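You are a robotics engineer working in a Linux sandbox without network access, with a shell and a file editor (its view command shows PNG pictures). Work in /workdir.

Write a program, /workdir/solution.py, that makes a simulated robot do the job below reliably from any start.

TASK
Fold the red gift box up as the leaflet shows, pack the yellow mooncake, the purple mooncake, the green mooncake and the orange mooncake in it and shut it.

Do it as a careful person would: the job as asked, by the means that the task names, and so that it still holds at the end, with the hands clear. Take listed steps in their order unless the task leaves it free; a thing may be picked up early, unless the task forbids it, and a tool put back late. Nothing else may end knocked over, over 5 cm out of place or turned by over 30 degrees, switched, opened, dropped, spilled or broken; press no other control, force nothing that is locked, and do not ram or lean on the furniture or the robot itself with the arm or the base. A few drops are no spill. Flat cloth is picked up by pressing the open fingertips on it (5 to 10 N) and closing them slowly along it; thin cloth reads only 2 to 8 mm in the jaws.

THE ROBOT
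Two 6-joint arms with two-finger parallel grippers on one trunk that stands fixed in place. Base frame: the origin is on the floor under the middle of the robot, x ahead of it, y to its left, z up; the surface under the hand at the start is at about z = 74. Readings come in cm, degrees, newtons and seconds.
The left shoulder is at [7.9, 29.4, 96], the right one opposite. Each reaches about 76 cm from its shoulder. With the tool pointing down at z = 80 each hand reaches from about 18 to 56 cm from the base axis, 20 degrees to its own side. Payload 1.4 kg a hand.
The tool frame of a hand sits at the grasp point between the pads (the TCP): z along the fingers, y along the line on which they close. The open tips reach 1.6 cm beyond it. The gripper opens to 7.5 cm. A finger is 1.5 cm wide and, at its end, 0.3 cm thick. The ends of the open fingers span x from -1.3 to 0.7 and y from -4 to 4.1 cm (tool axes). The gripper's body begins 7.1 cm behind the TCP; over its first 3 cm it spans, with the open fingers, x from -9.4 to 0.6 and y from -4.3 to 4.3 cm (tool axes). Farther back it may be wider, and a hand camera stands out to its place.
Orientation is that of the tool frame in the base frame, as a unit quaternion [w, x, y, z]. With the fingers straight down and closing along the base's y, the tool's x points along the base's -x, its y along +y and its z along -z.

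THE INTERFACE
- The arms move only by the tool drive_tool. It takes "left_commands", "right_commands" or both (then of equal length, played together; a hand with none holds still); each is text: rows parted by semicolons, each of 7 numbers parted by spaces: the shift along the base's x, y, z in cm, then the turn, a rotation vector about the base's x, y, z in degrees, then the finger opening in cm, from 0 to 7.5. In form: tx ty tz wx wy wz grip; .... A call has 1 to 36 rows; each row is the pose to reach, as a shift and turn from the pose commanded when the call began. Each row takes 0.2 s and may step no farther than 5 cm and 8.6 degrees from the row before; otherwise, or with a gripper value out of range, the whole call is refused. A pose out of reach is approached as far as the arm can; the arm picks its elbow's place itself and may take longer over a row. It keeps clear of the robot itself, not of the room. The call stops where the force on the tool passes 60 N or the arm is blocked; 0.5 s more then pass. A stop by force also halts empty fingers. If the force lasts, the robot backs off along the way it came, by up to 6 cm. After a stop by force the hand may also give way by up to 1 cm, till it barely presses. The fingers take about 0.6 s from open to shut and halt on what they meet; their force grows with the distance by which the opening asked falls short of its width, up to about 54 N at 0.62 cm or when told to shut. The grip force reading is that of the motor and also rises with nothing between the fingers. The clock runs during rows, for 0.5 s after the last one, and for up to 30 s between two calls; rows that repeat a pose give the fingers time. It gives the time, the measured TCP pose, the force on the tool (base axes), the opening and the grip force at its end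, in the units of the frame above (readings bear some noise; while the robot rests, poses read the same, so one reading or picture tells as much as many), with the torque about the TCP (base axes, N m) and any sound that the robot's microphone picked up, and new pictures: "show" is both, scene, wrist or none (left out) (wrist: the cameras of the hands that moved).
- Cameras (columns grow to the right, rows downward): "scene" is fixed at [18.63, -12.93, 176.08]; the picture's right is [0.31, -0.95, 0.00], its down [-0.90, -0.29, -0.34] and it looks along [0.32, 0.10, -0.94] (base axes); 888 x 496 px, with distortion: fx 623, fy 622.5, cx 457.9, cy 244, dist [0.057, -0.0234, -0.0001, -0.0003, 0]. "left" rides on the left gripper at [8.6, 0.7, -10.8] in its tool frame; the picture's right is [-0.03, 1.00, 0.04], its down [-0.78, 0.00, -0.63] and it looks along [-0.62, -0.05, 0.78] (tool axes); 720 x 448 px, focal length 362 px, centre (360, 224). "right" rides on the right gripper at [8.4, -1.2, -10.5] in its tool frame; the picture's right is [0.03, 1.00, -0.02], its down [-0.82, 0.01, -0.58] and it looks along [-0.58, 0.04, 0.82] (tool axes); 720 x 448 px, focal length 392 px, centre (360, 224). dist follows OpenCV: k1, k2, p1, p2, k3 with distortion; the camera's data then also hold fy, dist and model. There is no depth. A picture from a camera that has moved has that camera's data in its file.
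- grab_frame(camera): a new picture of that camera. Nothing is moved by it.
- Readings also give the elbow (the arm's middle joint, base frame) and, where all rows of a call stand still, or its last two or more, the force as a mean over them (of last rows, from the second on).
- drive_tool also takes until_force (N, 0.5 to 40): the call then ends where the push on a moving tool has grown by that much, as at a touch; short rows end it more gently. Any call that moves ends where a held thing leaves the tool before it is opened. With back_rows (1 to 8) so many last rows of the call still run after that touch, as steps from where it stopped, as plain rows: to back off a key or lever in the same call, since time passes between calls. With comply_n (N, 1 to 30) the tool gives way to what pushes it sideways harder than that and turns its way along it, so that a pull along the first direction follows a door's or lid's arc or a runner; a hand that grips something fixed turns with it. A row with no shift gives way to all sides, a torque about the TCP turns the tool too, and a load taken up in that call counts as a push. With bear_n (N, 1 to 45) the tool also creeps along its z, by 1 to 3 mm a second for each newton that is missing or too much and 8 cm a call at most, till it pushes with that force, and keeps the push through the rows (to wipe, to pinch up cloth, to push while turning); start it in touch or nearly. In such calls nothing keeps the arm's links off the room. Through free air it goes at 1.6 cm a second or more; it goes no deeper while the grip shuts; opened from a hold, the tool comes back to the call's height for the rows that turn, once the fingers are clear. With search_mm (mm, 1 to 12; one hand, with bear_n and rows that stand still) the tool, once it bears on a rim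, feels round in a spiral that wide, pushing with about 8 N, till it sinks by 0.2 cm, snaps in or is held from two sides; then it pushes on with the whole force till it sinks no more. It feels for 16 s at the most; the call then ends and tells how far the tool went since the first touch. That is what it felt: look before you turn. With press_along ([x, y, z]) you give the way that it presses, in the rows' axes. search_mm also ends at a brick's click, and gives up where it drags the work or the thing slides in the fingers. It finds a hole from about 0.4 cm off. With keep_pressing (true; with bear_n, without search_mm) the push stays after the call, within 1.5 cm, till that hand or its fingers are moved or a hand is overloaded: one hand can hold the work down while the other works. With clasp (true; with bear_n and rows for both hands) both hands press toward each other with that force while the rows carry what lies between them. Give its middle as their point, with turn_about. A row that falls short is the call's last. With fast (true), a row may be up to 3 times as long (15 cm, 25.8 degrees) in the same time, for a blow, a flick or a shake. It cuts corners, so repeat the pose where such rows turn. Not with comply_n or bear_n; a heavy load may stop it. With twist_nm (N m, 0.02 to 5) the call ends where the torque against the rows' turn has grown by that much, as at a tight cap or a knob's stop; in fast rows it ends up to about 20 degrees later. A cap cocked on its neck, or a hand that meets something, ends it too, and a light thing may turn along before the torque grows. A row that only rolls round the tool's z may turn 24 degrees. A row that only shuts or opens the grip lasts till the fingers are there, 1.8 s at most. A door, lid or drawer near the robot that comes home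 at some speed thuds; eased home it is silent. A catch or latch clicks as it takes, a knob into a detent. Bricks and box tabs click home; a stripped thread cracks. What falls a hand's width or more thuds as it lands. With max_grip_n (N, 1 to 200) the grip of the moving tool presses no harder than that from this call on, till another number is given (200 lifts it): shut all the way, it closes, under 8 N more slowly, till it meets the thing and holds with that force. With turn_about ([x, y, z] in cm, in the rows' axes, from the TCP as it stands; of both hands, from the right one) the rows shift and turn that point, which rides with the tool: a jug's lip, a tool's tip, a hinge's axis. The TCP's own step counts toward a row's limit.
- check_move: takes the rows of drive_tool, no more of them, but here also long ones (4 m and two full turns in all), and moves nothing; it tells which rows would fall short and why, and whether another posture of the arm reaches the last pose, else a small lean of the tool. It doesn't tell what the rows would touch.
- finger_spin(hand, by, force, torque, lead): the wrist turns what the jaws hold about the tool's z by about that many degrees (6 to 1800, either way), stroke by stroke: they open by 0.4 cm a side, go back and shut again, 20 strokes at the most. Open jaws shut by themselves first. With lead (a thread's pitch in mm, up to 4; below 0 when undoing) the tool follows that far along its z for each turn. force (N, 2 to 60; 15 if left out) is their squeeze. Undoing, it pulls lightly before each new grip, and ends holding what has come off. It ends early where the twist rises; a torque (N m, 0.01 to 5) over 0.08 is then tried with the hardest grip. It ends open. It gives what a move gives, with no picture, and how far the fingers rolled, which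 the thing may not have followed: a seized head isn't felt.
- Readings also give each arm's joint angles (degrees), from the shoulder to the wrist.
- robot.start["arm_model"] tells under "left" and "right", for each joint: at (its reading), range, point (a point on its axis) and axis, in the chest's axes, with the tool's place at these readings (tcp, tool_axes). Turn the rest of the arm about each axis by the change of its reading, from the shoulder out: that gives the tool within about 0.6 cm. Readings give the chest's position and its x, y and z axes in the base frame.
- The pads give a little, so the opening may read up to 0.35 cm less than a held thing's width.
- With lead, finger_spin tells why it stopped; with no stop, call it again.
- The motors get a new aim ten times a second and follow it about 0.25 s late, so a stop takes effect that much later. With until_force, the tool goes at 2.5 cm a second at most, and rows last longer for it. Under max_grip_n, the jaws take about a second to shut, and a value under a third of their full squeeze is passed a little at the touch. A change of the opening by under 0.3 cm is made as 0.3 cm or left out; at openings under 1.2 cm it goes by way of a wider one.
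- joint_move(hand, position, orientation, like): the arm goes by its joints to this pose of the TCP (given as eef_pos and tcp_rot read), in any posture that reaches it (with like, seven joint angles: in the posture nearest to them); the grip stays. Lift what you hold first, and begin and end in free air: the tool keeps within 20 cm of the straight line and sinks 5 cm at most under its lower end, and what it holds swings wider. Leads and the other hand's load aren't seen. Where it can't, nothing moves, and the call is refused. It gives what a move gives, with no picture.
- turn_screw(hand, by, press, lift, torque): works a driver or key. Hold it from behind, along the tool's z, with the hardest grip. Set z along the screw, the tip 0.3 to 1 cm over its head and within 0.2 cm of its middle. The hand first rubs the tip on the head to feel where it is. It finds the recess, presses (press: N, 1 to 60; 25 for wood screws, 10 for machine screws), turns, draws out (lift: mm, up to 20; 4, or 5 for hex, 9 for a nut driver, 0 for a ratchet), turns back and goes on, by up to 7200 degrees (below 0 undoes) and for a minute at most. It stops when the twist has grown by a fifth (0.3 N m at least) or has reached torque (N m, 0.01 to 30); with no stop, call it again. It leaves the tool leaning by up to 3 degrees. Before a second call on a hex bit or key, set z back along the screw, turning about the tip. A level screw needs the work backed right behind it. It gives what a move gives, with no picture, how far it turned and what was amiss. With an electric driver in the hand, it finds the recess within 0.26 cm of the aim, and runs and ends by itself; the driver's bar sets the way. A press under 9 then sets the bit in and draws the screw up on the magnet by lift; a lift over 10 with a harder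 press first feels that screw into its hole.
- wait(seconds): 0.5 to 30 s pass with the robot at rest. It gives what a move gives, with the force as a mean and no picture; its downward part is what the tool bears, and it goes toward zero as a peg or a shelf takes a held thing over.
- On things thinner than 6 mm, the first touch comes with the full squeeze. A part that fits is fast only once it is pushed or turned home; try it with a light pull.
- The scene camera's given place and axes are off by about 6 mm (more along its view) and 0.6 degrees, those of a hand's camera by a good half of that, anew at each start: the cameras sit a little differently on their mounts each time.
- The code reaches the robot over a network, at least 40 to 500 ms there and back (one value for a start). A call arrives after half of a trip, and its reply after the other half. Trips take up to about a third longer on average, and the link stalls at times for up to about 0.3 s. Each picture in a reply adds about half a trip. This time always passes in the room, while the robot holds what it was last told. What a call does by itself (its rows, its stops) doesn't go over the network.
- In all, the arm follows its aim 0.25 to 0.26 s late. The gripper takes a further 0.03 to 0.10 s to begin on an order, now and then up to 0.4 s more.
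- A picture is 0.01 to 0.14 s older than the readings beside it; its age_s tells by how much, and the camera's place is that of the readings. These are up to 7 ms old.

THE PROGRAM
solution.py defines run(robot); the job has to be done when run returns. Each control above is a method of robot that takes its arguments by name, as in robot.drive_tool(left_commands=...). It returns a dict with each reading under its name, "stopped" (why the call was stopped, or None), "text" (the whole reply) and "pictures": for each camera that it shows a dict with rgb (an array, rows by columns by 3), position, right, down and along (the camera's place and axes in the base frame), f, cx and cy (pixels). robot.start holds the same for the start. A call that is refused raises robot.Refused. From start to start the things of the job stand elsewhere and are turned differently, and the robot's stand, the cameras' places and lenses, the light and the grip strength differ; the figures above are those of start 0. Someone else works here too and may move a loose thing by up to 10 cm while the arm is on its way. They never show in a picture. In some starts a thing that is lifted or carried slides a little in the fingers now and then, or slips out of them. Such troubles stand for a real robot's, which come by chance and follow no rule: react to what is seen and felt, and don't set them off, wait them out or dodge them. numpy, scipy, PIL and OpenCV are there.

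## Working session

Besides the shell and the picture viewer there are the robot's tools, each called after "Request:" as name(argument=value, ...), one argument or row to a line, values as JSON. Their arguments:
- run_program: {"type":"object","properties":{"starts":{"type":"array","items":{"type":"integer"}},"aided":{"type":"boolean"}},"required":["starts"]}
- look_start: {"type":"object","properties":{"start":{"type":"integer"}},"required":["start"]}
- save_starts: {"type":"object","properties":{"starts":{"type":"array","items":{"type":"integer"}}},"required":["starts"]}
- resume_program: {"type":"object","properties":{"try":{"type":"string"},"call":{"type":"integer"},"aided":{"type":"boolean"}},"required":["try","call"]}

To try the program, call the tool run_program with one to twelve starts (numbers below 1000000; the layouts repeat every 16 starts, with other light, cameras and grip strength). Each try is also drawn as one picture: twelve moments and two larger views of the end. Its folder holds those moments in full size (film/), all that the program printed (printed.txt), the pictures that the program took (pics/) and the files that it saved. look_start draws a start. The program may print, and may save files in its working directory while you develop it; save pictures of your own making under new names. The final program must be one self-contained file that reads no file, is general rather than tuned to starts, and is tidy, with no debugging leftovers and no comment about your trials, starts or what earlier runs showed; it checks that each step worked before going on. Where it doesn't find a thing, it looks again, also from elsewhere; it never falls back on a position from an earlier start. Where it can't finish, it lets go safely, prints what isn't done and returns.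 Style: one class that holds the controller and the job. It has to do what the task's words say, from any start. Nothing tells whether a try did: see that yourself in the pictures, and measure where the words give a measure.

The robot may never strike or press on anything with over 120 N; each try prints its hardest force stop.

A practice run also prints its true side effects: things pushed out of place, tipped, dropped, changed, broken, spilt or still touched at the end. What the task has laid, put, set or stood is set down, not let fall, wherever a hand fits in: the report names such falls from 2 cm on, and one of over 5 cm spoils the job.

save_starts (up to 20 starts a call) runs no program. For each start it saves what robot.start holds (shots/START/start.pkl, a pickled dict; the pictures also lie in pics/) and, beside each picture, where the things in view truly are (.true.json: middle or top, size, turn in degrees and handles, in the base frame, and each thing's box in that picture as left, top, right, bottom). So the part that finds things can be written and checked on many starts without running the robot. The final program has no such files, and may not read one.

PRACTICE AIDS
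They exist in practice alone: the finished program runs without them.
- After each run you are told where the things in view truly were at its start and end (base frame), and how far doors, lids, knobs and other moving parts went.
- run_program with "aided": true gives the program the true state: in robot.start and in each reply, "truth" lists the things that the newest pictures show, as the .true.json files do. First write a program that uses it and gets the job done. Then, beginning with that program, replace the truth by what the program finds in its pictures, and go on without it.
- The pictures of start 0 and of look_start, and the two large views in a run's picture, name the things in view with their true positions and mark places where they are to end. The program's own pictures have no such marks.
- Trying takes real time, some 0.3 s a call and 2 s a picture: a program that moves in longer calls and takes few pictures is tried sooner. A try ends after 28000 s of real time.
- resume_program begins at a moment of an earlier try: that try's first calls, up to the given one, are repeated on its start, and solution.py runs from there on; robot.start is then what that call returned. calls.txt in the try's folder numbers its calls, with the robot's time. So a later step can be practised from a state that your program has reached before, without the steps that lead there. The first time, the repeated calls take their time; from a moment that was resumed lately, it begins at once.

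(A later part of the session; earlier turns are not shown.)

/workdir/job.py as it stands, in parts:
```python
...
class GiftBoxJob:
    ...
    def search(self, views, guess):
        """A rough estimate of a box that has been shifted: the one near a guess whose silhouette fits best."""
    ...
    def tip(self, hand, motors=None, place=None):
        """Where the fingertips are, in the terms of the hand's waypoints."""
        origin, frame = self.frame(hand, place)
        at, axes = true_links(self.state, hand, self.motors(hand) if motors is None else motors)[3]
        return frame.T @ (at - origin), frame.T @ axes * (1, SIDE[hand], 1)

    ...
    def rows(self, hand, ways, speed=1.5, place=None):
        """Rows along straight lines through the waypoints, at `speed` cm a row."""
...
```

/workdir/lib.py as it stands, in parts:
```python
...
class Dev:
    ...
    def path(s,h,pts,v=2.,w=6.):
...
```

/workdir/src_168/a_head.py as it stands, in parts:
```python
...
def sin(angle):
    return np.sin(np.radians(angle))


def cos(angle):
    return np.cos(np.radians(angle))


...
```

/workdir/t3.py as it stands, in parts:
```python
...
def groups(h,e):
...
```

View /workdir/v/m.png

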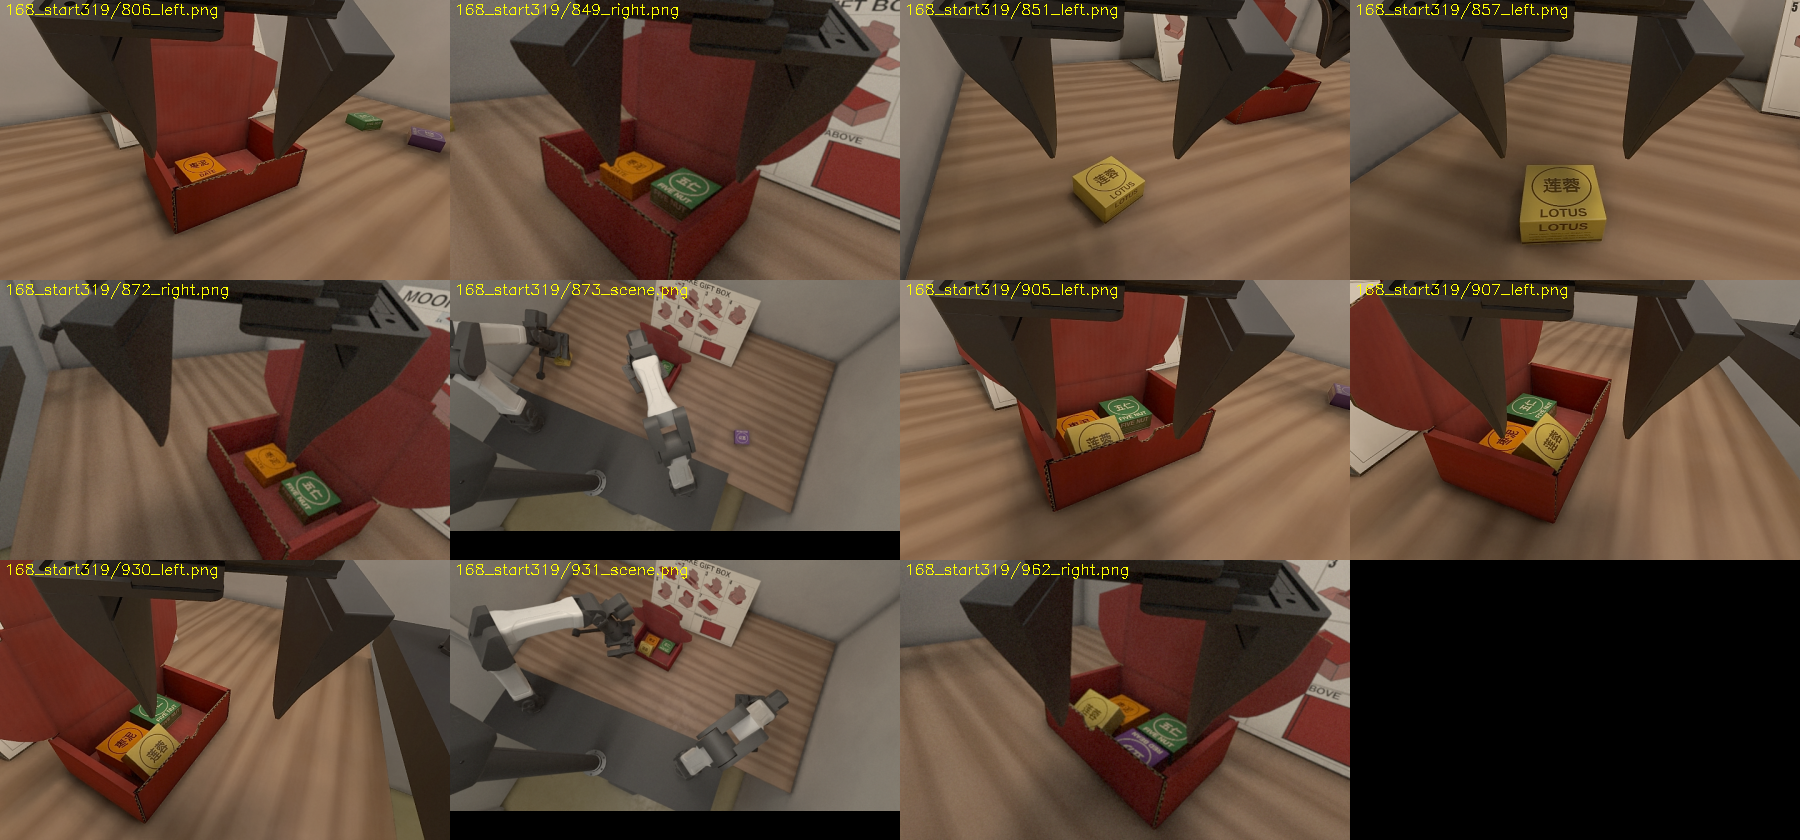

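```bash
cd /workdir; sed -n 1,75p src/a_head.py | cut -c1-170; cat dev.py | head -120; ls -d runs/15[0-9]_* | tr '\n' ' '
```

```text
"""Folds a roll-end gift box from its flat blank, packs four mooncakes and shuts the lid.

Lengths are in cm and angles in degrees.  The box frame has its origin on the table under the
middle of the box floor, X toward the lid and Y to the left.  Hand poses are those of the point
between the fingertips.  They are written for the left hand and mirrored for the right one.
"""
import re
from collections import namedtuple
from itertools import islice

import cv2
import numpy as np
from scipy.spatial import cKDTree
from scipy.spatial.distance import cdist
from scipy.spatial.transform import Rotation

X, Y, Z = np.eye(3)
SIDE = {'left': 1, 'right': -1}
OTHER = {'left': 'right', 'right': 'left'}
CAKE_HUES = {'purple': (210, 353), 'green': (62, 200), 'yellow': (7, 62), 'orange': (7, 62)}    # the last two go alike
TABLE, TABLE_HALF = 74, 62
CAKE_HEIGHT = 2.4
CAKE_GRIP = 1.7     # N; well under what dents a cake
NOTCH = .1          # the steps in which the jaws come to rest
SLOPES = (22, 42)   # of the fingers, to pass the front wall and the open lid with a cake
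ANY_SLOPE = (25, 12, 40, 0, 52, -15)
NO_ROOM = -2        # a pose that leaves less room than this is not tried
FAR = 70            # from the shoulder's axis: where the jaws' reach ends
LEAFLET_HALF, LEAFLET_LENGTH, LEAFLET_LEAN = 21, 29.7, 27

# A waypoint; what is left out stays as it was.  `push` is the force that the fingertips exert.
Way = namedtuple('Way', 'at axes grip push', defaults=(None,) * 4)


def turn(vector):
    """Rotation matrix of a rotation vector."""
    return cv2.Rodrigues(np.radians(np.asarray(vector, float)))[0]


def turn_of(matrix):
    """Rotation vector of a rotation matrix."""
    return Rotation.from_matrix(matrix).as_rotvec(degrees=True)


def sin(angle):
    return np.sin(np.radians(angle))


def cos(angle):
    return np.cos(np.radians(angle))


def bearing(x, y):
    return np.degrees(np.arctan2(y, x))


def wrap(angle, period=360):
    return (angle + period / 2) % period - period / 2


def tool(yaw=0, ahead=0, inward=0):
    """Tool axes: fingers down, tipped away from the camera, tipped to the right, then yawed."""
    return turn(Z * yaw) @ turn(-X * inward) @ turn(-Y * ahead) @ DOWN


def beads(start, end, radii, count):
    """A row of spheres, each as x, y, z, radius."""
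    return np.c_[np.linspace(start, end, count), np.linspace(*radii, count)]


# ---------------------------------------------------------------------------- the arm

DOWN = np.diag([-1., 1, -1])
UPPER_ARM, FOREARM, WRIST_LINK = 26.4, np.array([24.5, 0, 6]), 7.4
WRIST_TO_TIP, TCP_TO_TIP = np.array([4.4, 0, 18.23]), 1.6
from job import *
import pickle,time,os,sys,traceback,shutil
np.set_printoptions(suppress=True,linewidth=220,precision=1)
def fm(v): return ','.join('%.1f'%x for x in v)
def ab(n): return ''.join(x[0] for x in n.split()) if n!='lid' else 'lid'
class Spy:
    def __init__(s,robot,job): s.robot=robot;s.job=job;s.start=robot.start;s.Refused=robot.Refused
    def __getattr__(s,n):
        f=getattr(s.robot,n)
        def g(**k):
            s.job.n+=1;r=f(**k);s.job.note(r);return r
        return g
class Dev(GiftBoxJob):
    def __init__(s,robot):
        s.n=0;s.T={};s.fresh={};s.f=open('log.txt','w');s.nobs=0
        super().__init__(Spy(robot,s));s.note(robot.start);shutil.copy('/workdir/job.py','job_used.py')
    def log(s,*a): print(*a,file=s.f,flush=True)
    def note(s,r):
        for e in r.get('truth') or []:
            n=e['name'].replace('red gift box ','');s.T[n]=e;s.fresh[n]=s.n
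        ex={k:v for k,v in r.items() if not k.startswith(('left_','right_','chest','stopped in','head')) and 'allow a turn' not in k and k not in('text','t','truth','pictures','arm_model') and v}
        if ex: s.log('   !!',ex)
        elif re.search('click|thud|crack|sound|heard',r.get('text','')): s.log('   !! snd',re.findall('.{0,30}(?:click|thud|crack).{0,30}',r['text']))
    def tru(s,since,changed=False):
        o=[];last=s.__dict__.setdefault('last',{})
        for n,e in s.T.items():
            if s.fresh[n]<since: continue
            if 'now' in e: v='%s=%.0f'%(ab(n),e['now']);key=np.array([e['now']/2.])
            elif n=='red gift box': v='box(%.1f %.1f %.1f %d t%d)'%(*e['centre'],e['yaw']+90,e['tilt']);key=np.r_[np.array(e['centre'])*4,e['yaw']/1.5,e['tilt']/1.5]
            elif 'cake' in n and 'red gift box' in s.T and np.linalg.norm(np.subtract(e['centre'],s.T['red gift box']['centre']))<8 and n.split()[0] not in [c[0] for c in s.carried.values()]:
                b=s.T['red gift box'];p=np.subtract(e['centre'],b['centre'])@turn(Z*(b['yaw']+90));v='%s[%.1f %.1f %.1f]'%(n[:3],*p);key=np.r_[p*1.5,0,0]
            elif 'cake' in n: v='%s(%.1f %.1f %.1f %d t%d)'%(n[:3],*e['centre'],e['yaw'],e['tilt']);key=np.r_[np.array(e['centre'])*4,e['yaw']/2,e['tilt']/2]
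            else: continue
            if n not in last or np.abs(key-last[n]).max()>=1:
                if n in last or 'now' not in e or abs(e['now'])>2: o.append(v)
                last[n]=key
        return ' '.join(o)
    def play(s,hand,rws,**k):
        rows={hand:rws}
        who=[f.name for f in traceback.extract_stack() if f.name not in('play','move','<lambda>')][-1];info=[]
        for h,R in rows.items():
            ob=s.obstacles(h);c=np.min([s.clearance(h,m,g,ob,0 if who=='travel' else 9) for m,g,_ in R[::2]+R[-1:]],0);M=np.array([m for m,_,_ in R])
            lim=''.join(str(i+1) for i in np.flatnonzero(((M<=LOWEST+.01)|(M>=HIGHEST-.01)).any(0)))
            info.append(' '.join('%s:%.1f'%(n,v) for n,v in zip(('arm','card','table','trunk','leaf'),c) if v<(.5 if n!='card' or who=='travel' else -9))+(' LIM'+lim if lim else ''))
        try: super().play(hand,rws,**k)
        finally:
            for h,i in zip(rows,info):
                open('joints.txt','a').write(' '.join(map(str,[s.n,who,h,*s.aim[h].round(2),*s.motors(h).round(2),*s.drag[h].round(2),*s.push[h].round(1)]))+'\n')
                p=s.tip(h)[0];e=p-s.tip(h,s.aim[h])[0];t=s.tru(s.n);dull=who=='tap' and not t or who in('travel','let_up','hold_down') and not i and not t and np.abs(e).max()<1.3
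                s.log('%s%3d %s'%('.' if dull else ' ',s.n,who[:9]),h[0],fm(p),'e',fm(e),'w%.1f'%s.width(h)+(' g%.1f'%s.reading[h+'_gripper_force'] if who=='pick' else ''),'F%.1f'%np.linalg.norm(s.push[h]) if who=='follow' else '',i,t)
    def view(s,*a):
        v=super().view(*a);t=s.tru(s.n)
        if t: s.log(' %3d view'%s.n,t)
        return v
    def observe(s,*cams,views=(),**kw):
        n0=s.n;views=list(views)+[s.view(c) for c in cams];t=time.process_time()
        pickle.dump(dict(state=s.state.copy(),doubt=s.doubt.copy(),T={k:v for k,v in s.T.items() if s.fresh[k]>=n0},reading={k:v for k,v in s.reading.items() if k!='pictures'},cakes=s.cakes,red_level=s.red_level,
            views=[(v.camera,dict(v.picture,rgb=cv2.imencode('.jpg',v.picture['rgb'],[1,97,cv2.IMWRITE_JPEG_SAMPLING_FACTOR,cv2.IMWRITE_JPEG_SAMPLING_FACTOR_444])[1])) for v in views]),open('obs%03d.pkl'%s.n,'wb'))
        r=super().observe(views=views,**kw);b=s.T.get('red gift box');sd=np.sqrt(np.diag(s.doubt))
        d=s.state[:4]-(np.r_[b['centre'][:2],b['centre'][2]-.15,b['yaw']+90] if b else 0)
        s.log(' %3d OBS %s %.2f'%(s.n,''.join(v.camera[0] for v in views),r),fm(d),*['%s=%.0f%s%s'%(ab(n),s.angle(n),'?' if sd[i]>4 else '','(%.0f)'%s.T[n]['now'] if s.fresh.get(n,-1)>=n0 and abs(s.T[n]['now']-s.angle(n))>3 else '') for n,i in CREASE.items() if abs(s.angle(n))>3 or (s.fresh.get(n,-1)>=n0 and abs(s.T[n]['now'])>3)],'%.1fs'%(time.process_time()-t))
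        s.mark()
        return r
    def go(s,steps,resume=None):
        if resume:
            d=pickle.load(open('/workdir/runs/%s/at%03d.pkl'%resume,'rb'));d.pop('T');d.pop('fresh');s.__dict__.update(d)
            s.adrift=set(SIDE)
        for st in steps:
            s.log('==',st,'from call',s.n,'t',s.reading['t'])
            try: exec(st,dict(globals(),s=s))
            except Exception: s.log('EXC',repr(sys.exc_info()[1]),[(f.name,f.lineno) for f in traceback.extract_tb(sys.exc_info()[2])][2:]);break
            s.mark()
        s.last={};s.log('END',s.n,'t%d'%s.reading['t'],s.tru(0))
    def refind(s):
        s.log('NOTE refind',s.n);super().refind()
    def mark(s):
        pickle.dump({k:v for k,v in s.__dict__.items() if k not in('robot','f','reading')},open('at%03d.pkl'%s.n,'wb'))
    def measure(s,view,place,*a):
        r=super().measure(view,place,*a);T=[(np.linalg.norm(place[:2]-e['centre'][:2]),k,e) for k,e in s.T.items() if 'cake' in k]
        if T: d,k,e=min(T,key=lambda t:t[0]);s.log(' %3d MEAS'%s.n,k[:3],'d%.1f'%d,'%.2f err %s y%.0f sz%.1f h%d'%(r.score,fm(r.place[:2]-e['centre'][:2]),wrap(r.place[3]-e['yaw'],90),r.size-e['size'][0],r.hue) if r else 'NONE')
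        return r
    def lies_at(s,*a):
        r=super().lies_at(*a)
        if not r: s.log('NOTE not in box',s.n)
        return r
    def until(s,aim,done,action,*a):
        k=[]
        def act():
            s.log('--',aim,s.n,'AGAIN%d'%len(k) if k else '');s.mark();k.append(1)
            try: return action()
            except Unfinished as e: s.log('NOTE',s.n,str(e)[:90]);raise
        super().until(aim,done,act,*a)
    def wall(s,h,tag):
        o,t,i=[s.T[h+' '+n]['now'] for n in SIDE_WALL]
        s.log('  W',tag,'w%.2f'%s.width(h),o,t,'Y%.3f'%(9.8+6.3*cos(o)+.7*cos(o+t)+6.4*cos(o+t+i)),'z%.3f'%(6.3*sin(o)+.7*sin(o+t)+6.4*sin(o+t+i)-.15*abs(cos(o+t+i))),s.T[h+' back ear']['now'],s.T['red gift box']['tilt'],s.clicks or '')
    def dwell(s,*a):
        super().dwell(*a);f=sys._getframe(1)
        if f.f_code.co_name=='seat_tabs' and s.T: s.wall(f.f_locals['hand'],fm(s.push[f.f_locals['hand']]))
    def snap(s,h,name,target,half=40):
        v=s.view(h);P=s.frame(h)[0]+s.frame(h)[1]@target;px=project(v.picture,s.camera_pose(s.state,v),P)
        im=cv2.getRectSubPix(v.picture['rgb'],(3*half,2*half),tuple(map(float,px)))
        cv2.imwrite(name+'.png',cv2.resize(im,(600,400),interpolation=cv2.INTER_CUBIC)[...,::-1])
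ALL='s.survey();s.make_room();s.fold_end_walls();s.fold_ears();s.fold_side_walls();s.pack_cakes();s.fold_lid_flaps();s.close_box()'
def _tap(s,h,o):
    r=GiftBoxJob.tap(s,h,o);s.__dict__.setdefault('taps',[]).append('%.3f:%.2f/%.1f'%(o,s.width(h),s.reading[h+'_gripper_force']));return r
def _nip(s,h):
    s.taps=[];r=GiftBoxJob.nip(s,h);s.log(' %3d TAPS'%s.n,h[0],'%.2f'%s.cake_size,*s.taps);return r
Dev.tap=_tap;Dev.nip=_nip
def _stroke(s,ahead,roll,F,x=0,L=3):
    h='left';s.view('scene');e=s.T['green mooncake'];p=np.r_[e['centre'][:2],s.state[2]]+(.5,-.3,0)
    fr=np.r_[p,bearing(*(p-shoulder(h))[:2])];w=Way(np.array([x,0,CAKE_HEIGHT]),tool(0,ahead)@turn(Z*roll),0)
    s.log('-- stroke',ahead,roll,F,e['size'])
    s.travel(h,w._replace(at=w.at+3*Z),fr);s.settle(h)
    s.move(h,w,Way(),place=fr,speed=.4);s.move(h,Way(push=-F*Z),Way(),place=fr)
    for k in (1,2,3):
        s.move(h,Way(w.at-k*L/3*X),place=fr,speed=.4);s.log('   f',s.reading[h+'_wrist_force'])
    s.move(h,Way(push=0*Z),Way(w.at-L*X+4*Z),place=fr)
Dev.stroke=_stroke
def _sweep(s,ahead,roll,arc=9,x=.5):
    h='left';s.view('scene');e=s.T['green mooncake'];p=np.r_[e['centre'][:2],s.state[2]]+(.5,-.3,0)
runs/150_start102 runs/150_start24 runs/150_start40 runs/150_start8 runs/150_start80 runs/150_start93 runs/150_start97 runs/151_start80 runs/151_start85 runs/151_start93 runs/151_start99 runs/152_start80 runs/153_start80 runs/154_start200 runs/154_start201 runs/154_start202 runs/154_start203 runs/154_start204 runs/154_start205 runs/154_start206 runs/154_start207 runs/154_start209 runs/154_start210 runs/154_start213 runs/154_start214 runs/155_start214 runs/156_start214 runs/157_start205 runs/157_start207 runs/157_start214 runs/157_start80 runs/157_start93 runs/158_start200 runs/158_start201 runs/158_start205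 runs/158_start206 runs/158_start208 runs/158_start211 runs/158_start212 runs/158_start215 runs/158_start216 runs/158_start221 runs/159_start200 runs/159_start201 runs/159_start208 runs/159_start209 runs/159_start216 runs/159_start225 runs/159_start232 runs/159_start80 
```

```bash
cd /workdir; grep -n "FLOOR_X, \|^WALL\|^CARD\|^RIDGE\|^LID_Y" src/a_head.py | head -5; for r in 150_start24 150_start40 154_start205; do echo == $r; awk '/== s.pack_cakes/,/== s.fold_lid_flaps/' runs/$r/log.txt | grep -E "^--|\[| put " | cut -c1-130 | head -60; done | head -150
```

```text
156:CARD = .3
157:FLOOR_X, FLOOR_Y, WALL = 6.4, 9.8, 6.3
159:LID_Y, LID, WING, TUCK = 8.76, 12.5, 5.35, 5.8
160:RIDGE = FLOOR_X + WALL + LID
181:    add('floor', None, (0, 0), X, both([(-FLOOR_X, FLOOR_Y), (FLOOR_X, FLOOR_Y)]))
== 150_start24
-- pack the purple mooncake 734 
 764 put r 1.5,-3.1,1.1 e -0.2,0.2,-0.2 w5.2  table:-0.1 pur(44.0 -4.3 75.2 -80 t0)
 769 put r 3.1,-3.6,1.2 e -0.3,-0.3,0.0 w5.2  table:-0.2 box(42.4 -7.5 73.8 8 t0) pur(45.5 -3.5 75.3 -80 t1)
 772 put r 3.5,-3.4,0.8 e 0.1,-0.1,0.3 w5.2  table:-0.8 pur(45.8 -3.7 75.2 -82 t0)
 773 put r 3.6,-3.3,0.6 e 0.2,-0.0,0.1 w6.1  table:-0.8 
 774 put r 2.1,-3.4,10.2 e 0.5,-0.1,0.6 w6.1  table:0.1 
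 775 put r 2.0,-3.3,10.1 e 0.4,0.0,0.5 w7.5   pur[3.7 3.3 1.4]
-- pack the green mooncake 777 
 812 put r 1.8,3.8,1.3 e -0.1,0.2,-0.2 w5.1  table:0.1 gre(44.6 -11.1 76.0 99 t1)
 814 put r 3.8,3.5,1.4 e 0.0,-0.1,-0.1 w5.1  table:0.0 gre(46.5 -10.5 76.1 99 t1)
 817 put r 3.7,3.7,0.6 e -0.1,0.1,-0.2 w5.1  arm:0.4 table:-0.6 gre(46.4 -10.7 75.3 99 t1)
 818 put r 3.7,3.7,0.5 e -0.1,0.1,-0.2 w6.0  arm:0.4 table:-0.6 
 819 put r 2.3,3.7,10.1 e 0.4,0.1,0.3 w6.0  arm:0.3 table:0.3 
 820 put r 2.1,3.8,10.0 e 0.1,0.2,0.1 w7.5   gre[3.4 -3.7 1.4]
-- pack the yellow mooncake 822 
 855 put r -1.2,-3.6,4.9 e -0.1,-0.2,0.0 w5.2   ora[-0.8 3.4 5.3]
 858 put r -2.4,-3.5,4.1 e -0.2,-0.0,-0.4 w5.2   ora[-2.0 3.3 4.3]
 861 put r -2.4,-3.6,1.2 e -0.1,-0.1,-0.2 w5.2  arm:-1.2 table:0.2 ora[-1.9 3.3 1.6]
 866 put r -1.1,-3.7,1.3 e -0.5,-0.2,0.0 w5.2  arm:-2.3 table:0.1 box(43.3 -7.5 73.8 8 t0)
 869 put r -0.7,-3.6,1.0 e -0.1,-0.1,0.3 w5.2  arm:-2.2 table:-0.5 box(43.7 -7.4 73.8 8 t0)
 870 put r -0.3,-3.8,0.9 e 0.3,-0.3,0.2 w6.0  arm:-1.9 table:-0.5 
 871 put r -1.0,-3.4,10.0 e 0.2,0.1,0.3 w6.0  arm:-2.3 table:0.4 
 872 put r -1.2,-3.4,10.0 e -0.0,0.1,0.3 w7.5   
-- pack the orange mooncake 875 
 909 put r -1.3,3.7,4.8 e 0.1,0.1,0.0 w5.2   yel[-1.0 -3.7 5.2]
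 911 put r -2.5,3.7,4.2 e -0.1,0.2,-0.2 w5.2   yel[-2.2 -4.0 4.4]
 913 put r -2.3,3.5,1.9 e 0.2,-0.1,0.6 w5.2  arm:-1.3 table:0.1 yel[-1.7 -3.8 2.5]
 918 put r -1.5,3.6,0.9 e -0.8,0.0,-0.3 w5.2  arm:-2.2 table:0.0 
 923 put r -0.8,3.6,0.3 e -0.0,0.1,-0.3 w5.2  arm:-2.0 table:-0.6 
 924 put r -0.7,3.5,0.2 e 0.1,-0.0,-0.3 w6.0  arm:-1.7 table:-0.6 
 925 put r -0.4,3.6,9.0 e 1.0,0.1,-0.6 w6.0  arm:-2.2 table:0.3 
 926 put r -0.6,3.7,9.0 e 0.8,0.2,-0.6 w7.5   ora[-1.6 3.5 1.4]
== 150_start40
-- pack the orange mooncake 744 
 780 put r 1.6,-3.4,1.1 e -0.2,0.1,-0.3 w5.2  table:0.0 yel[2.7 3.3 1.6]
 782 put r 3.3,-3.7,1.0 e -0.3,-0.1,-0.2 w5.1  table:-0.1 box(42.6 -7.8 73.8 9 t0) yel[3.6 3.6 1.5]
 784 put r 3.8,-3.9,0.9 e 0.2,-0.3,0.3 w5.2  table:-0.7 box(43.1 -7.6 73.8 8 t0)
 785 put r 4.0,-3.8,0.9 e 0.4,-0.2,0.3 w6.0  table:-0.7 
 786 put r 2.5,-3.6,10.3 e 0.7,-0.1,0.7 w6.0  table:0.2 
 787 put r 2.4,-3.6,10.3 e 0.6,0.0,0.6 w7.5   
-- pack the green mooncake 789 
 820 put r 1.5,3.5,1.1 e -0.2,0.1,-0.2 w5.2  arm:0.4 table:-0.1 gre(46.3 -10.9 75.3 101 t2)
 825 put r 3.4,3.1,1.1 e -0.1,-0.4,-0.1 w5.2  arm:0.4 table:-0.2 box(43.8 -7.7 73.8 11 t0) gre(47.9 -10.1 75.2 100 t0)
 830 put r 3.7,3.4,0.8 e 0.2,-0.1,0.3 w5.2  arm:0.1 table:-0.9 
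 831 put r 3.7,3.6,0.6 e 0.2,0.2,0.1 w6.1  arm:0.1 table:-0.9 
 832 put r 2.5,3.5,10.3 e 0.8,0.1,0.8 w6.1  arm:0.0 table:0.0 
 833 put r 2.3,3.6,10.3 e 0.6,0.2,0.7 w7.5   gre[3.6 -3.5 1.4]
-- pack the yellow mooncake 835 
 870 put r -1.1,-3.6,4.8 e 0.1,-0.1,0.0 w5.1   ora[-0.4 3.1 4.4]
 875 put r -2.1,-3.3,4.3 e 0.2,0.2,-0.0 w5.1  arm:0.4 ora[-1.4 2.8 3.8]
 878 put r -2.4,-3.7,2.2 e -0.1,-0.3,0.9 w5.1  arm:-2.5 table:0.1 ora[-1.4 3.3 2.5]
 883 put r -1.5,-3.4,0.8 e -0.9,0.1,-0.3 w5.1  arm:-2.4 table:-0.0 
 888 put r -0.4,-3.3,0.6 e 0.2,0.1,0.1 w5.1  arm:-2.2 table:-0.7 box(44.5 -7.6 73.8 10 t0) yel(47.4 -3.4 75.2 -169 t0)
 889 put r -0.3,-3.4,0.2 e 0.4,0.1,-0.3 w6.0  arm:-1.8 table:-0.7 
 890 put r -0.8,-3.3,8.9 e 0.5,0.2,-0.6 w6.0  arm:-2.4 table:0.2 
 891 put r -0.9,-3.2,8.9 e 0.3,0.3,-0.6 w7.5   yel[3.6 3.6 1.4]
-- pack the purple mooncake 893 
 928 put r -1.5,3.6,4.8 e -0.1,0.1,-0.1 w5.1   pur(43.9 -11.5 79.0 -79 t1)
 930 put r -2.6,3.6,4.2 e -0.1,0.1,-0.2 w5.1   pur(42.8 -11.9 78.2 -79 t1)
 932 put r -2.5,3.5,1.3 e -0.0,-0.0,-0.1 w5.1  arm:-1.7 table:0.2 pur(42.9 -11.8 75.5 -80 t1)
 933 put r -1.3,3.5,1.1 e -0.5,-0.0,-0.1 w5.1  arm:-2.2 table:0.1 pur(43.9 -11.3 75.3 -79 t1)
 938 put r -0.4,3.4,1.0 e 0.5,-0.1,0.4 w5.1  arm:-1.8 table:-0.6 box(45.6 -7.5 73.8 13 t0) pur(44.8 -11.2 75.2 -79 t0)
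 939 put r 0.3,3.4,1.1 e 1.1,-0.1,0.5 w6.0  arm:-1.6 table:-0.6 
 940 put r -0.4,3.4,10.2 e 1.0,-0.1,0.5 w6.0  arm:-1.9 table:0.3 
 941 put r -0.6,3.5,10.2 e 0.8,-0.0,0.5 w7.5   pur[-1.6 -3.4 1.4]
== 154_start205awk: fatal: cannot open file `runs/154_start205/log.txt' for reading: No such file or directory
```

```bash
cd /workdir; grep -n "spare" runs/150_start24/job_used.py runs/154_start205/solution.py runs/168_start319/solution.py | grep -v lead | cut -c1-220; python3 - <<'E'
import cv2,numpy as np
P='runs/168_start319/pics/'
def crop(f,x0,y0,x1,y1,flip=True):
    im=cv2.imread(P+f)
    if flip: im=np.ascontiguousarray(im[::-1,::-1])
    im=np.clip(255*(im/255.)**0.7,0,255).astype(np.uint8)
    return cv2.resize(im[y0:y1,x0:x1],(600,450),interpolation=cv2.INTER_CUBIC)
a=[crop('806_left.png',220,180,500,390),crop('872_right.png',310,190,650,445),crop('907_left.png',100,150,420,390),crop('930_left.png',90,205,410,445),crop('931_scene.png',340,280,500,400,False),crop('873_scene.png',140,80,300,200,False)]
cv2.imwrite('v/m.png',np.vstack([np.hstack(a[:3]),np.hstack(a[3:])]))
E
```

```text
runs/150_start24/job_used.py:1887:        spare = min(1.1, 2 * (FLOOR_X - CARD / 2 - size))
runs/150_start24/job_used.py:1888:        route = [(-1.2, WALL + 1.5), (-1.2, .5)] if end > 0 else [(0, WALL + 1.5), (0, 4), (-spare, 3.6), (-spare, .5)]
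runs/154_start205/solution.py:1891:        spare = min(2, 2 * (FLOOR_X - CARD / 2 - size))
runs/154_start205/solution.py:1892:        route = [(-1.2, WALL + 1.5), (-1.2, .5)] if end > 0 else [(0, WALL + 1.5), (0, 4), (-spare, 3.6), (-spare, .5)]
runs/168_start319/solution.py:1947:        spare = min(2, 2 * (FLOOR_X - CARD / 2 - size))
runs/168_start319/solution.py:1948:        route = [(-1.2, WALL + 1.5), (-1.2, .5)] if end > 0 else [(0, WALL + 1.5), (0, 4), (-spare, 3.6), (-spare, .5)]
```

View /workdir/v/m.png

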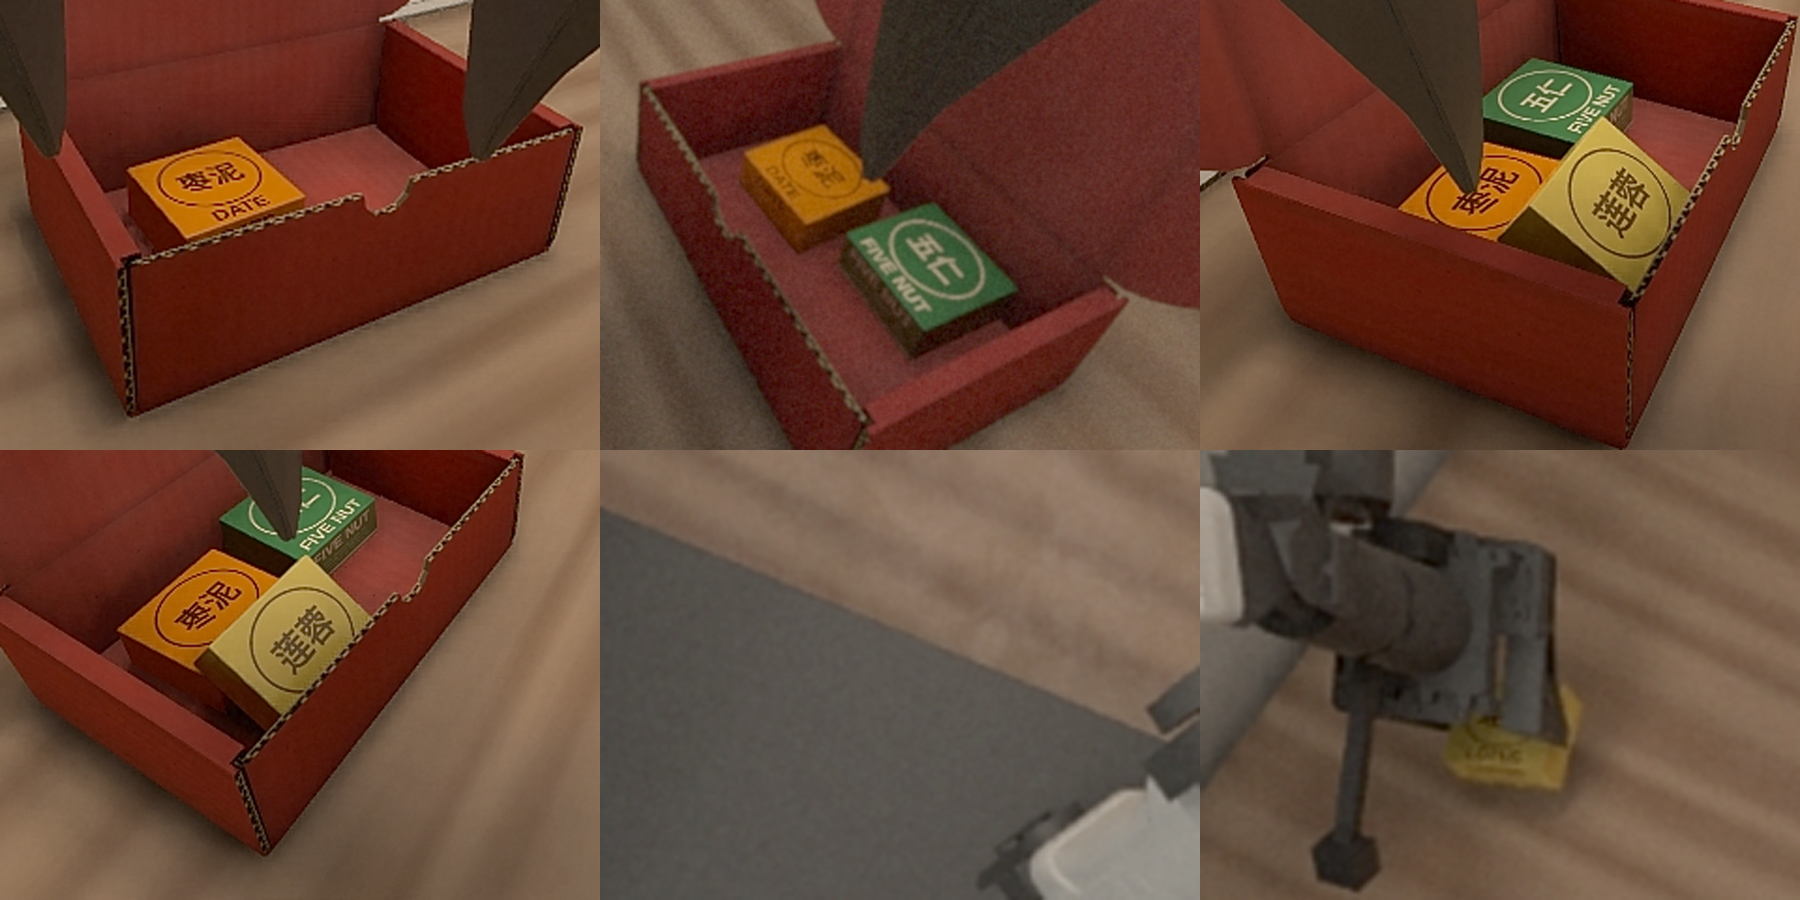

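```bash
cd /workdir; sed -n 76,112p src/a_head.py | cut -c1-170; cat > fc.py <<'E'
import re,glob,sys,numpy as np
for f in sorted(sum([glob.glob('runs/%s_*/log.txt'%a) for a in sys.argv[1:]],[])):
    box=None;rows=[];cur=None;inp=False
    for l in open(f):
        m=re.search(r'box\(([-\d.]+) ([-\d.]+) ([-\d.]+) ([-\d]+)',l)
        if m: box=np.array(list(map(float,m.groups())))
        if l.startswith('-- pack'): cur=[];rows.append(cur)
        if cur is not None and ' put ' in l and box is not None:
            w=l.split();tip=np.array(list(map(float,w[3].split(','))));e=w[5];c=None
            m=re.search(r'(yel|ora|gre|pur)\(([-\d.]+) ([-\d.]+) ([-\d.]+) [-\d]+ t(\d+)',l)
            if m:
                p=np.array(list(map(float,m.groups()[1:4])))-box[:3];a=np.radians(box[3]);c=(p[0]*np.cos(a)+p[1]*np.sin(a),p[2])
            m=re.search(r'(yel|ora|gre|pur)\[([-\d.]+) ([-\d.]+) ([-\d.]+)',l)
            if m: c=(float(m[2]),float(m[4]))
            cur.append('%s t%.1f,%.1f%s%s'%(w[2] if not cur else '',tip[0],tip[2],' c%.1f,%.1f'%c if c else '',' B%.1f'%box[0] if 'box(' in l or not cur else '')+(' '+w[6] if not cur else ''))
    for r in rows:
        if len(r)==8: print(f[5:17],' |'.join(r[:4]))
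E
python3 fc.py 157 158 159 | cut -c1-170
```

```text
LOWEST = np.array([-146, -86, -72, -176, -86, -115.])
HIGHEST = np.array([146, 116, 83, -3, 86, 115.])
STIFFNESS = np.array([80, 80, 80, 10, 10, 10.])        # N m per radian

FINGER = np.vstack([beads([.3, .2, -.25], [-.6, 1.2, -6.6], (.25, 1.2), 8),
                    beads([-.4, .2, -.25], [-5, 1, -5.4], (.25, 1), 8),
                    beads([-1.2, .5, -2.6], [-2.8, 1.2, -6.6], (.5, 1.2), 3),
                    beads([-4.6, 1.1, -6.9], [-8.3, 1.1, -6.9], (1.1, 1.1), 3)])
FINGER_EDGES = np.array([[x, k * (.35 + .28 * up), -up] for up in np.arange(0, 6.1, .25)
                         for x in (.55, -.65 - up) for k in (1, -1)])
PALM = np.vstack([beads([x, -3.2, -9], [x, 3.2, -9], (1.2, 1.2), 4) for x in (-.6, -3.1, -5.7, -8.2)]
                 + [beads([-4.4, 0, -12.1], [-4.4, 0, -19.6], (3, 3), 4),
                    beads([0, .3, -13.3], [7, .9, -13.3], (.8, .8), 5), [[9, 1, -13.3, 2]]])
HEEL = np.array([.6, 0, -8.7])                         # the palm's edge on the camera's side
EYE = np.array([8.4, .8, -12.3])
WRIST = np.array([[8, 0, -7.4, 3.4], [6, 0, -7.4, 3.4], [3, 0, -3, 3], [0, -1, 0, 3.6], [0, 1, 0, 3.6]])
LOWER_LINK = beads([3, 0, 6], [22, 0, 6], (3.3, 3), 7)
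UPPER_LINK = beads([0, 0, 10], [0, 0, UPPER_ARM], (4.2, 4.5), 5)
TRUNK = np.array([[-10, -43.7, 76.5], [17.6, 43.7, 86.8]])      # with the gap that the robot keeps


def shoulder(hand):
    return np.array([6, 30 * SIDE[hand], 96.])


def links(hand, joints):
    """Origin and axes of the upper arm, the forearm, the wrist and the fingertips."""
    swing = turn(Z * joints[0])
    upper, fore, wrist = (swing @ turn(Y * pitch) for pitch in np.cumsum(joints[1:4]))
    axes = wrist @ turn(X * joints[4]) @ turn(Z * joints[5]) @ DOWN
    root = shoulder(hand) + 2 * swing[:, 0]
    elbow = root + UPPER_ARM * upper[:, 2]
    knuckle = elbow + fore @ FOREARM
    tip = knuckle - WRIST_LINK * wrist[:, 2] + axes @ WRIST_TO_TIP
    return (root, upper), (elbow, fore), (knuckle, wrist), (tip, axes)


158_start201 l t-1.9,4.8 c-2.0,5.2 B45.2 w5.5 | t-3.2,4.7 c-3.2,5.0 | t-3.6,1.1 c-3.5,1.5 | t-1.6,1.4 c-2.0,1.7
158_start201 l t-2.0,4.7 c-1.8,5.1 B45.5 w5.5 | t-3.4,4.4 c-3.0,4.7 | t-3.8,1.5 c-3.3,1.9 | t-2.0,1.1 c-2.0,1.4 B45.8
158_start205 l t-1.7,5.1 c-2.1,5.4 B44.6 w5.3 | t-3.4,4.2 c-3.6,4.4 | t-3.5,1.5 c-3.6,1.9 | t-2.0,1.0 c-2.3,1.5
158_start205 r t-1.6,5.1 c-2.0,5.6 B44.6 w5.4 | t-3.2,4.5 c-3.5,4.8 | t-3.3,1.6 c-3.5,2.1 | t-1.4,1.0 c-1.8,1.5
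158_start206 l t-1.8,5.2 c-2.6,5.3 B43.4 w5.8 | t-2.6,4.4 c-3.3,4.4 | t-2.5,2.1 c-3.1,2.1 | t-1.5,1.6 c-2.4,1.6
158_start206 r t-2.4,5.0 c-3.0,5.6 B43.4 w5.8 | t-2.9,4.2 c-3.4,4.7 | t-3.1,1.6 c-3.3,2.3 | t-2.1,1.1 c-2.4,1.8
158_start208 l t-1.3,5.3 c-1.7,5.4 B46.0 w5.3 | t-3.1,4.8 c-3.4,4.8 | t-3.4,1.5 c-3.6,1.7 | t-0.9,1.4 c-1.8,1.5 B46.4
158_start208 r t-1.7,4.9 c-1.9,4.9 B46.4 w5.3 | t-3.4,4.4 c-3.6,4.2 | t-3.5,1.5 c-3.6,1.5 | t-1.2,1.5 c-1.4,1.5
158_start211 l t-1.9,5.0 c-2.1,5.2 B43.1 w5.6 | t-2.8,4.5 c-3.0,4.6 | t-3.2,1.5 c-3.3,1.8 | t-1.8,1.2 c-2.1,1.5
158_start211 r t-1.9,4.9 c-2.1,5.7 B43.1 w5.5 | t-3.1,4.4 c-3.2,5.1 | t-3.3,1.3 c-3.4,2.0 | t-1.9,0.8 c-2.2,1.6
158_start212 l t-1.3,5.0 c-1.7,5.5 B45.1 w5.2 | t-3.3,4.4 c-3.6,4.8 | t-3.3,1.6 c-3.6,2.1 | t-1.5,1.0 c-1.8,1.5
158_start212 r t-1.7,4.6 c-1.8,5.0 B45.1 w5.2 | t-3.4,4.1 c-3.5,4.4 | t-3.4,1.3 c-3.5,1.7 | t-1.4,1.1 c-1.6,1.5
158_start215 l t-2.2,4.9 c-2.5,5.1 B44.2 w5.8 | t-3.1,4.2 c-3.3,4.3 | t-2.9,1.7 c-3.1,1.9 | t-2.2,1.2
158_start215 l t-2.2,4.9 c-2.8,5.0 B44.5 w5.8 | t-2.9,4.2 c-3.5,4.2 | t-3.0,1.8 c-3.3,1.9 B44.3 | t-2.0,1.2 c-2.5,1.4
158_start216 r t-1.8,4.5 c-2.2,5.4 B42.3 w5.2 | t-3.4,4.2 c-3.8,4.9 | t-3.7,1.3 c-3.9,2.3 | t-1.7,0.9 c-2.0,1.8
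158_start216 r t-1.6,4.7 c-1.8,5.9 B42.3 w5.1 | t-3.4,4.4 c-3.7,5.4 | t-3.5,1.4 c-3.7,2.5 | t-1.4,1.0 c-1.7,2.1
158_start221 l t-1.5,4.8 c-1.8,5.5 B45.5 w5.3 | t-3.3,4.2 c-3.5,4.8 | t-3.4,1.2 c-3.6,1.9 | t-1.5,0.8 c-1.8,1.5
158_start221 r t-1.5,4.8 c-1.7,5.3 B45.8 w5.3 | t-3.3,4.3 c-3.3,4.6 | t-3.4,1.4 c-3.4,1.8 | t-1.4,1.4 c-1.8,1.8 B46.1
```

```bash
cd /workdir; cmp job.py solution.py && echo same; ls runs/168_start325/film | tr '\n' ' '; cat runs/168_start325/printed.txt; ls runs/168_start325/pics | grep png | sort -n | tail -24 | tr '\n' ' '; tail -3 runs/168_start325/calls.txt; grep -n "def set_after" -A5 src/a_head.py; N=$(tail -1 runs/168_start325/calls.txt | awk '{print $1}'); python3 ct.py 168_start325 $((N-30)) $N; P=runs/168_start325/pics; python3 mont.py 4 450 $(ls $P | grep png | sort -n | grep -v scene | tail -12 | sed "s|^|$P/|")
```

```text
same
00_0s.png 01_127s.png 02_419s.png 03_659s.png 04_919s.png 05_1130s.png 06_1328s.png 07_1411s.png 08_1501s.png 09_1566s.png 10_1600s.png 11_1695s.png In trying to tuck the lid in, the left hand is held up.
910_right.png 911_scene.png 913_left.png 914_scene.png 916_left.png 917_scene.png 926_left.png 927_scene.png 958_left.png 959_scene.png 962_right.png 963_scene.png 973_right.png 974_scene.png 985_right.png 986_scene.png 988_right.png 989_scene.png 992_left.png 993_scene.png 999_left.png 1000_scene.png 1057_left.png 1058_scene.png 1018 1693.2 s joint_move
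1019 1694.1 s drive_tool
1020 1694.9 s drive_tool
165:def set_after(angle):
166-    """The angle to which a crease springs back after it has been held at this one."""
167-    return .62 * (angle - 10)
168-
169-
170-def cut_blank():
990:d0.8 991:d0.8 992:d0.8 993:d1.3 994:d0.8 995:d0.9 996:d0.9 997:d1.4 998:d0.9 999:d0.8 1000:d0.8 1001:d0.9 1002:d0.8 1003:d0.8 1004:d1.1 1005:d1.0 1006:d3.4 1007:d2.4 1008:d0.8 1009:d1.4 1010:w10.6 1011:d3.2 1012:d2.3 1013:j0.8 1014:g0.1 1015:g0.2 1016:d3.3 1017:d4.0 1018:j0.8 1019:d0.9 1020:d0.8
```

View /workdir/v/m.png

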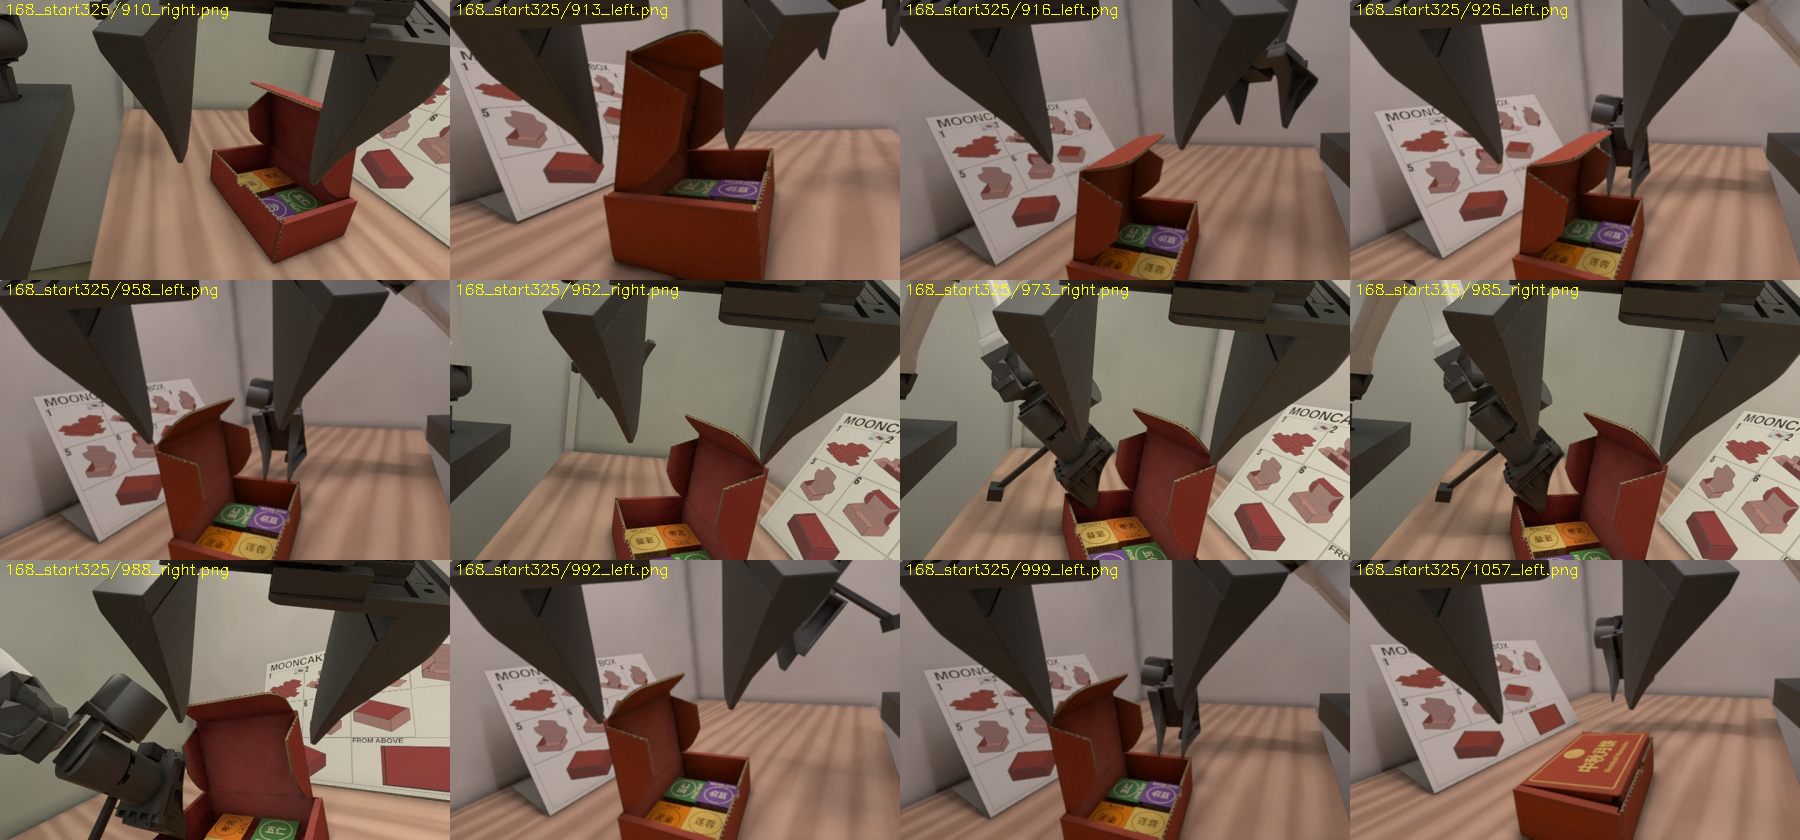

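```bash
cd /workdir; sed -n 156,215p src/a_head.py | cut -c1-190; python3 - <<'E'
import cv2,numpy as np,glob,os
def last(d,k='left'):
    fs=sorted([f for f in glob.glob('runs/%s/pics/*.png'%d) if 'scene' not in f],key=lambda f:int(os.path.basename(f).split('_')[0]));return fs[-1]
def crop(f):
    im=cv2.imread(f);im=np.ascontiguousarray(im[::-1,::-1])
    b,g,r=im.astype(int).transpose(2,0,1);m=(r>1.7*g)&(r>1.7*b)&(r>50)
    m=cv2.morphologyEx(m.astype(np.uint8),cv2.MORPH_OPEN,np.ones((15,15)));ys,xs=np.nonzero(m)
    c=(float(xs.mean()),float(ys.mean()))
    im=cv2.getRectSubPix(im,(240,200),c)
    im=np.clip(255*(im/255.)**0.65,0,255).astype(np.uint8)
    im=cv2.resize(im,(600,500),interpolation=cv2.INTER_CUBIC);cv2.putText(im,f.split('/')[1],(4,14),0,0.5,(0,255,255),1);return im
a=[crop(last('168_start%d'%n)) for n in (325,326,319,316,328,330)]
cv2.imwrite('v/m.png',np.vstack([np.hstack(a[:3]),np.hstack(a[3:])]))
E
```

```text
CARD = .3
FLOOR_X, FLOOR_Y, WALL = 6.4, 9.8, 6.3
EAR_Y, EAR, WALL_TOP, FLAP = 9.5, 6., .7, 13.1
LID_Y, LID, WING, TUCK = 8.76, 12.5, 5.35, 5.8
RIDGE = FLOOR_X + WALL + LID
SPRING = .022       # N cm for each cm of a crease and each degree beyond its angle of rest
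Panel = namedtuple('Panel', 'parent pivot axis outline')


def set_after(angle):
    """The angle to which a crease springs back after it has been held at this one."""
    return .62 * (angle - 10)


def cut_blank():
    """The panels as they lie flat, each hinged to its parent."""
    panels = {}

    def add(name, parent, pivot, away, outline):
        panels[name] = Panel(parent, np.array([*pivot, CARD / 2]), np.cross(away, Z), np.array(outline))

    def both(half):
        return half + [(x, -y) for x, y in reversed(half)]

    top, end = FLOOR_X + WALL, FLOOR_X + WALL + LID
    add('floor', None, (0, 0), X, both([(-FLOOR_X, FLOOR_Y), (FLOOR_X, FLOOR_Y)]))
    for wall, e in (('front', -1), ('back', 1)):
        add(wall + ' wall', 'floor', (e * FLOOR_X, 0), e * X, both([(e * FLOOR_X, EAR_Y), (e * top, EAR_Y)]))
    add('lid', 'back wall', (top, 0), X, both([(top, LID_Y), (end, LID_Y)]))
    corner = [(end + TUCK - 2.8 + 2.8 * sin(a), 5.45 + 2.8 * cos(a)) for a in (0, 30, 60, 90)]
    add('tuck flap', 'lid', (end, 0), X, both([(end, 8.25)] + corner))
    ear = np.array([(6.7, EAR_Y), (6.7, EAR_Y + EAR), (10.8, EAR_Y + EAR), (12.2, 13.2), (12.4, EAR_Y)])
    wing = np.array([(13, LID_Y), (13.2, 9.7), (13.9, 10.9), (15.2, 12.3),
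                     (18.1, LID_Y + WING), (22.6, LID_Y + WING), (24.6, LID_Y)])
    creases = FLOOR_Y + np.array([0, WALL, WALL + WALL_TOP, FLAP])
    strips = (('outer wall', FLOOR_X, FLOOR_X), ('wall top', 6.05, 6.05), ('inner wall', 6.05, 5.8))
    for side, k in SIDE.items():
        for wall, e in (('front', -1), ('back', 1)):
            add(f'{side} {wall} ear', wall + ' wall', (0, k * EAR_Y), k * Y, ear * (e, k))
        add(side + ' lid wing', 'lid', (0, k * LID_Y), k * Y, wing * (1, k))
        parent = 'floor'
        for (name, a, b), near, far in zip(strips, k * creases, k * creases[1:]):
            add(f'{side} {name}', parent, (0, near), k * Y, [(-a, near), (-b, far), (b, far), (a, near)])
            parent = f'{side} {name}'
    return panels


def trace_rims(panels):
    """Each panel's bounding lines, and points on its rim: panel, x, y, outward normal, is it a cut."""
    bounds = np.tile([0, 0, 1.], (len(panels), 10, 1))
    points = []
    for i, panel in enumerate(panels.values()):
        for j, (a, b) in enumerate(zip(panel.outline, np.roll(panel.outline, -1, 0))):
            length = np.linalg.norm(b - a)
            normal = (b - a)[::-1] * (1, -1) / length
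            normal *= np.sign(normal @ (a - panel.outline.mean(0)))
            bounds[i, j] = *normal, normal @ a
            count = max(1, int(length / .7))
            points += [(i, *(a + (b - a) * (n + .5) / count), *normal) for n in range(count)]
    points = np.array(points)
```

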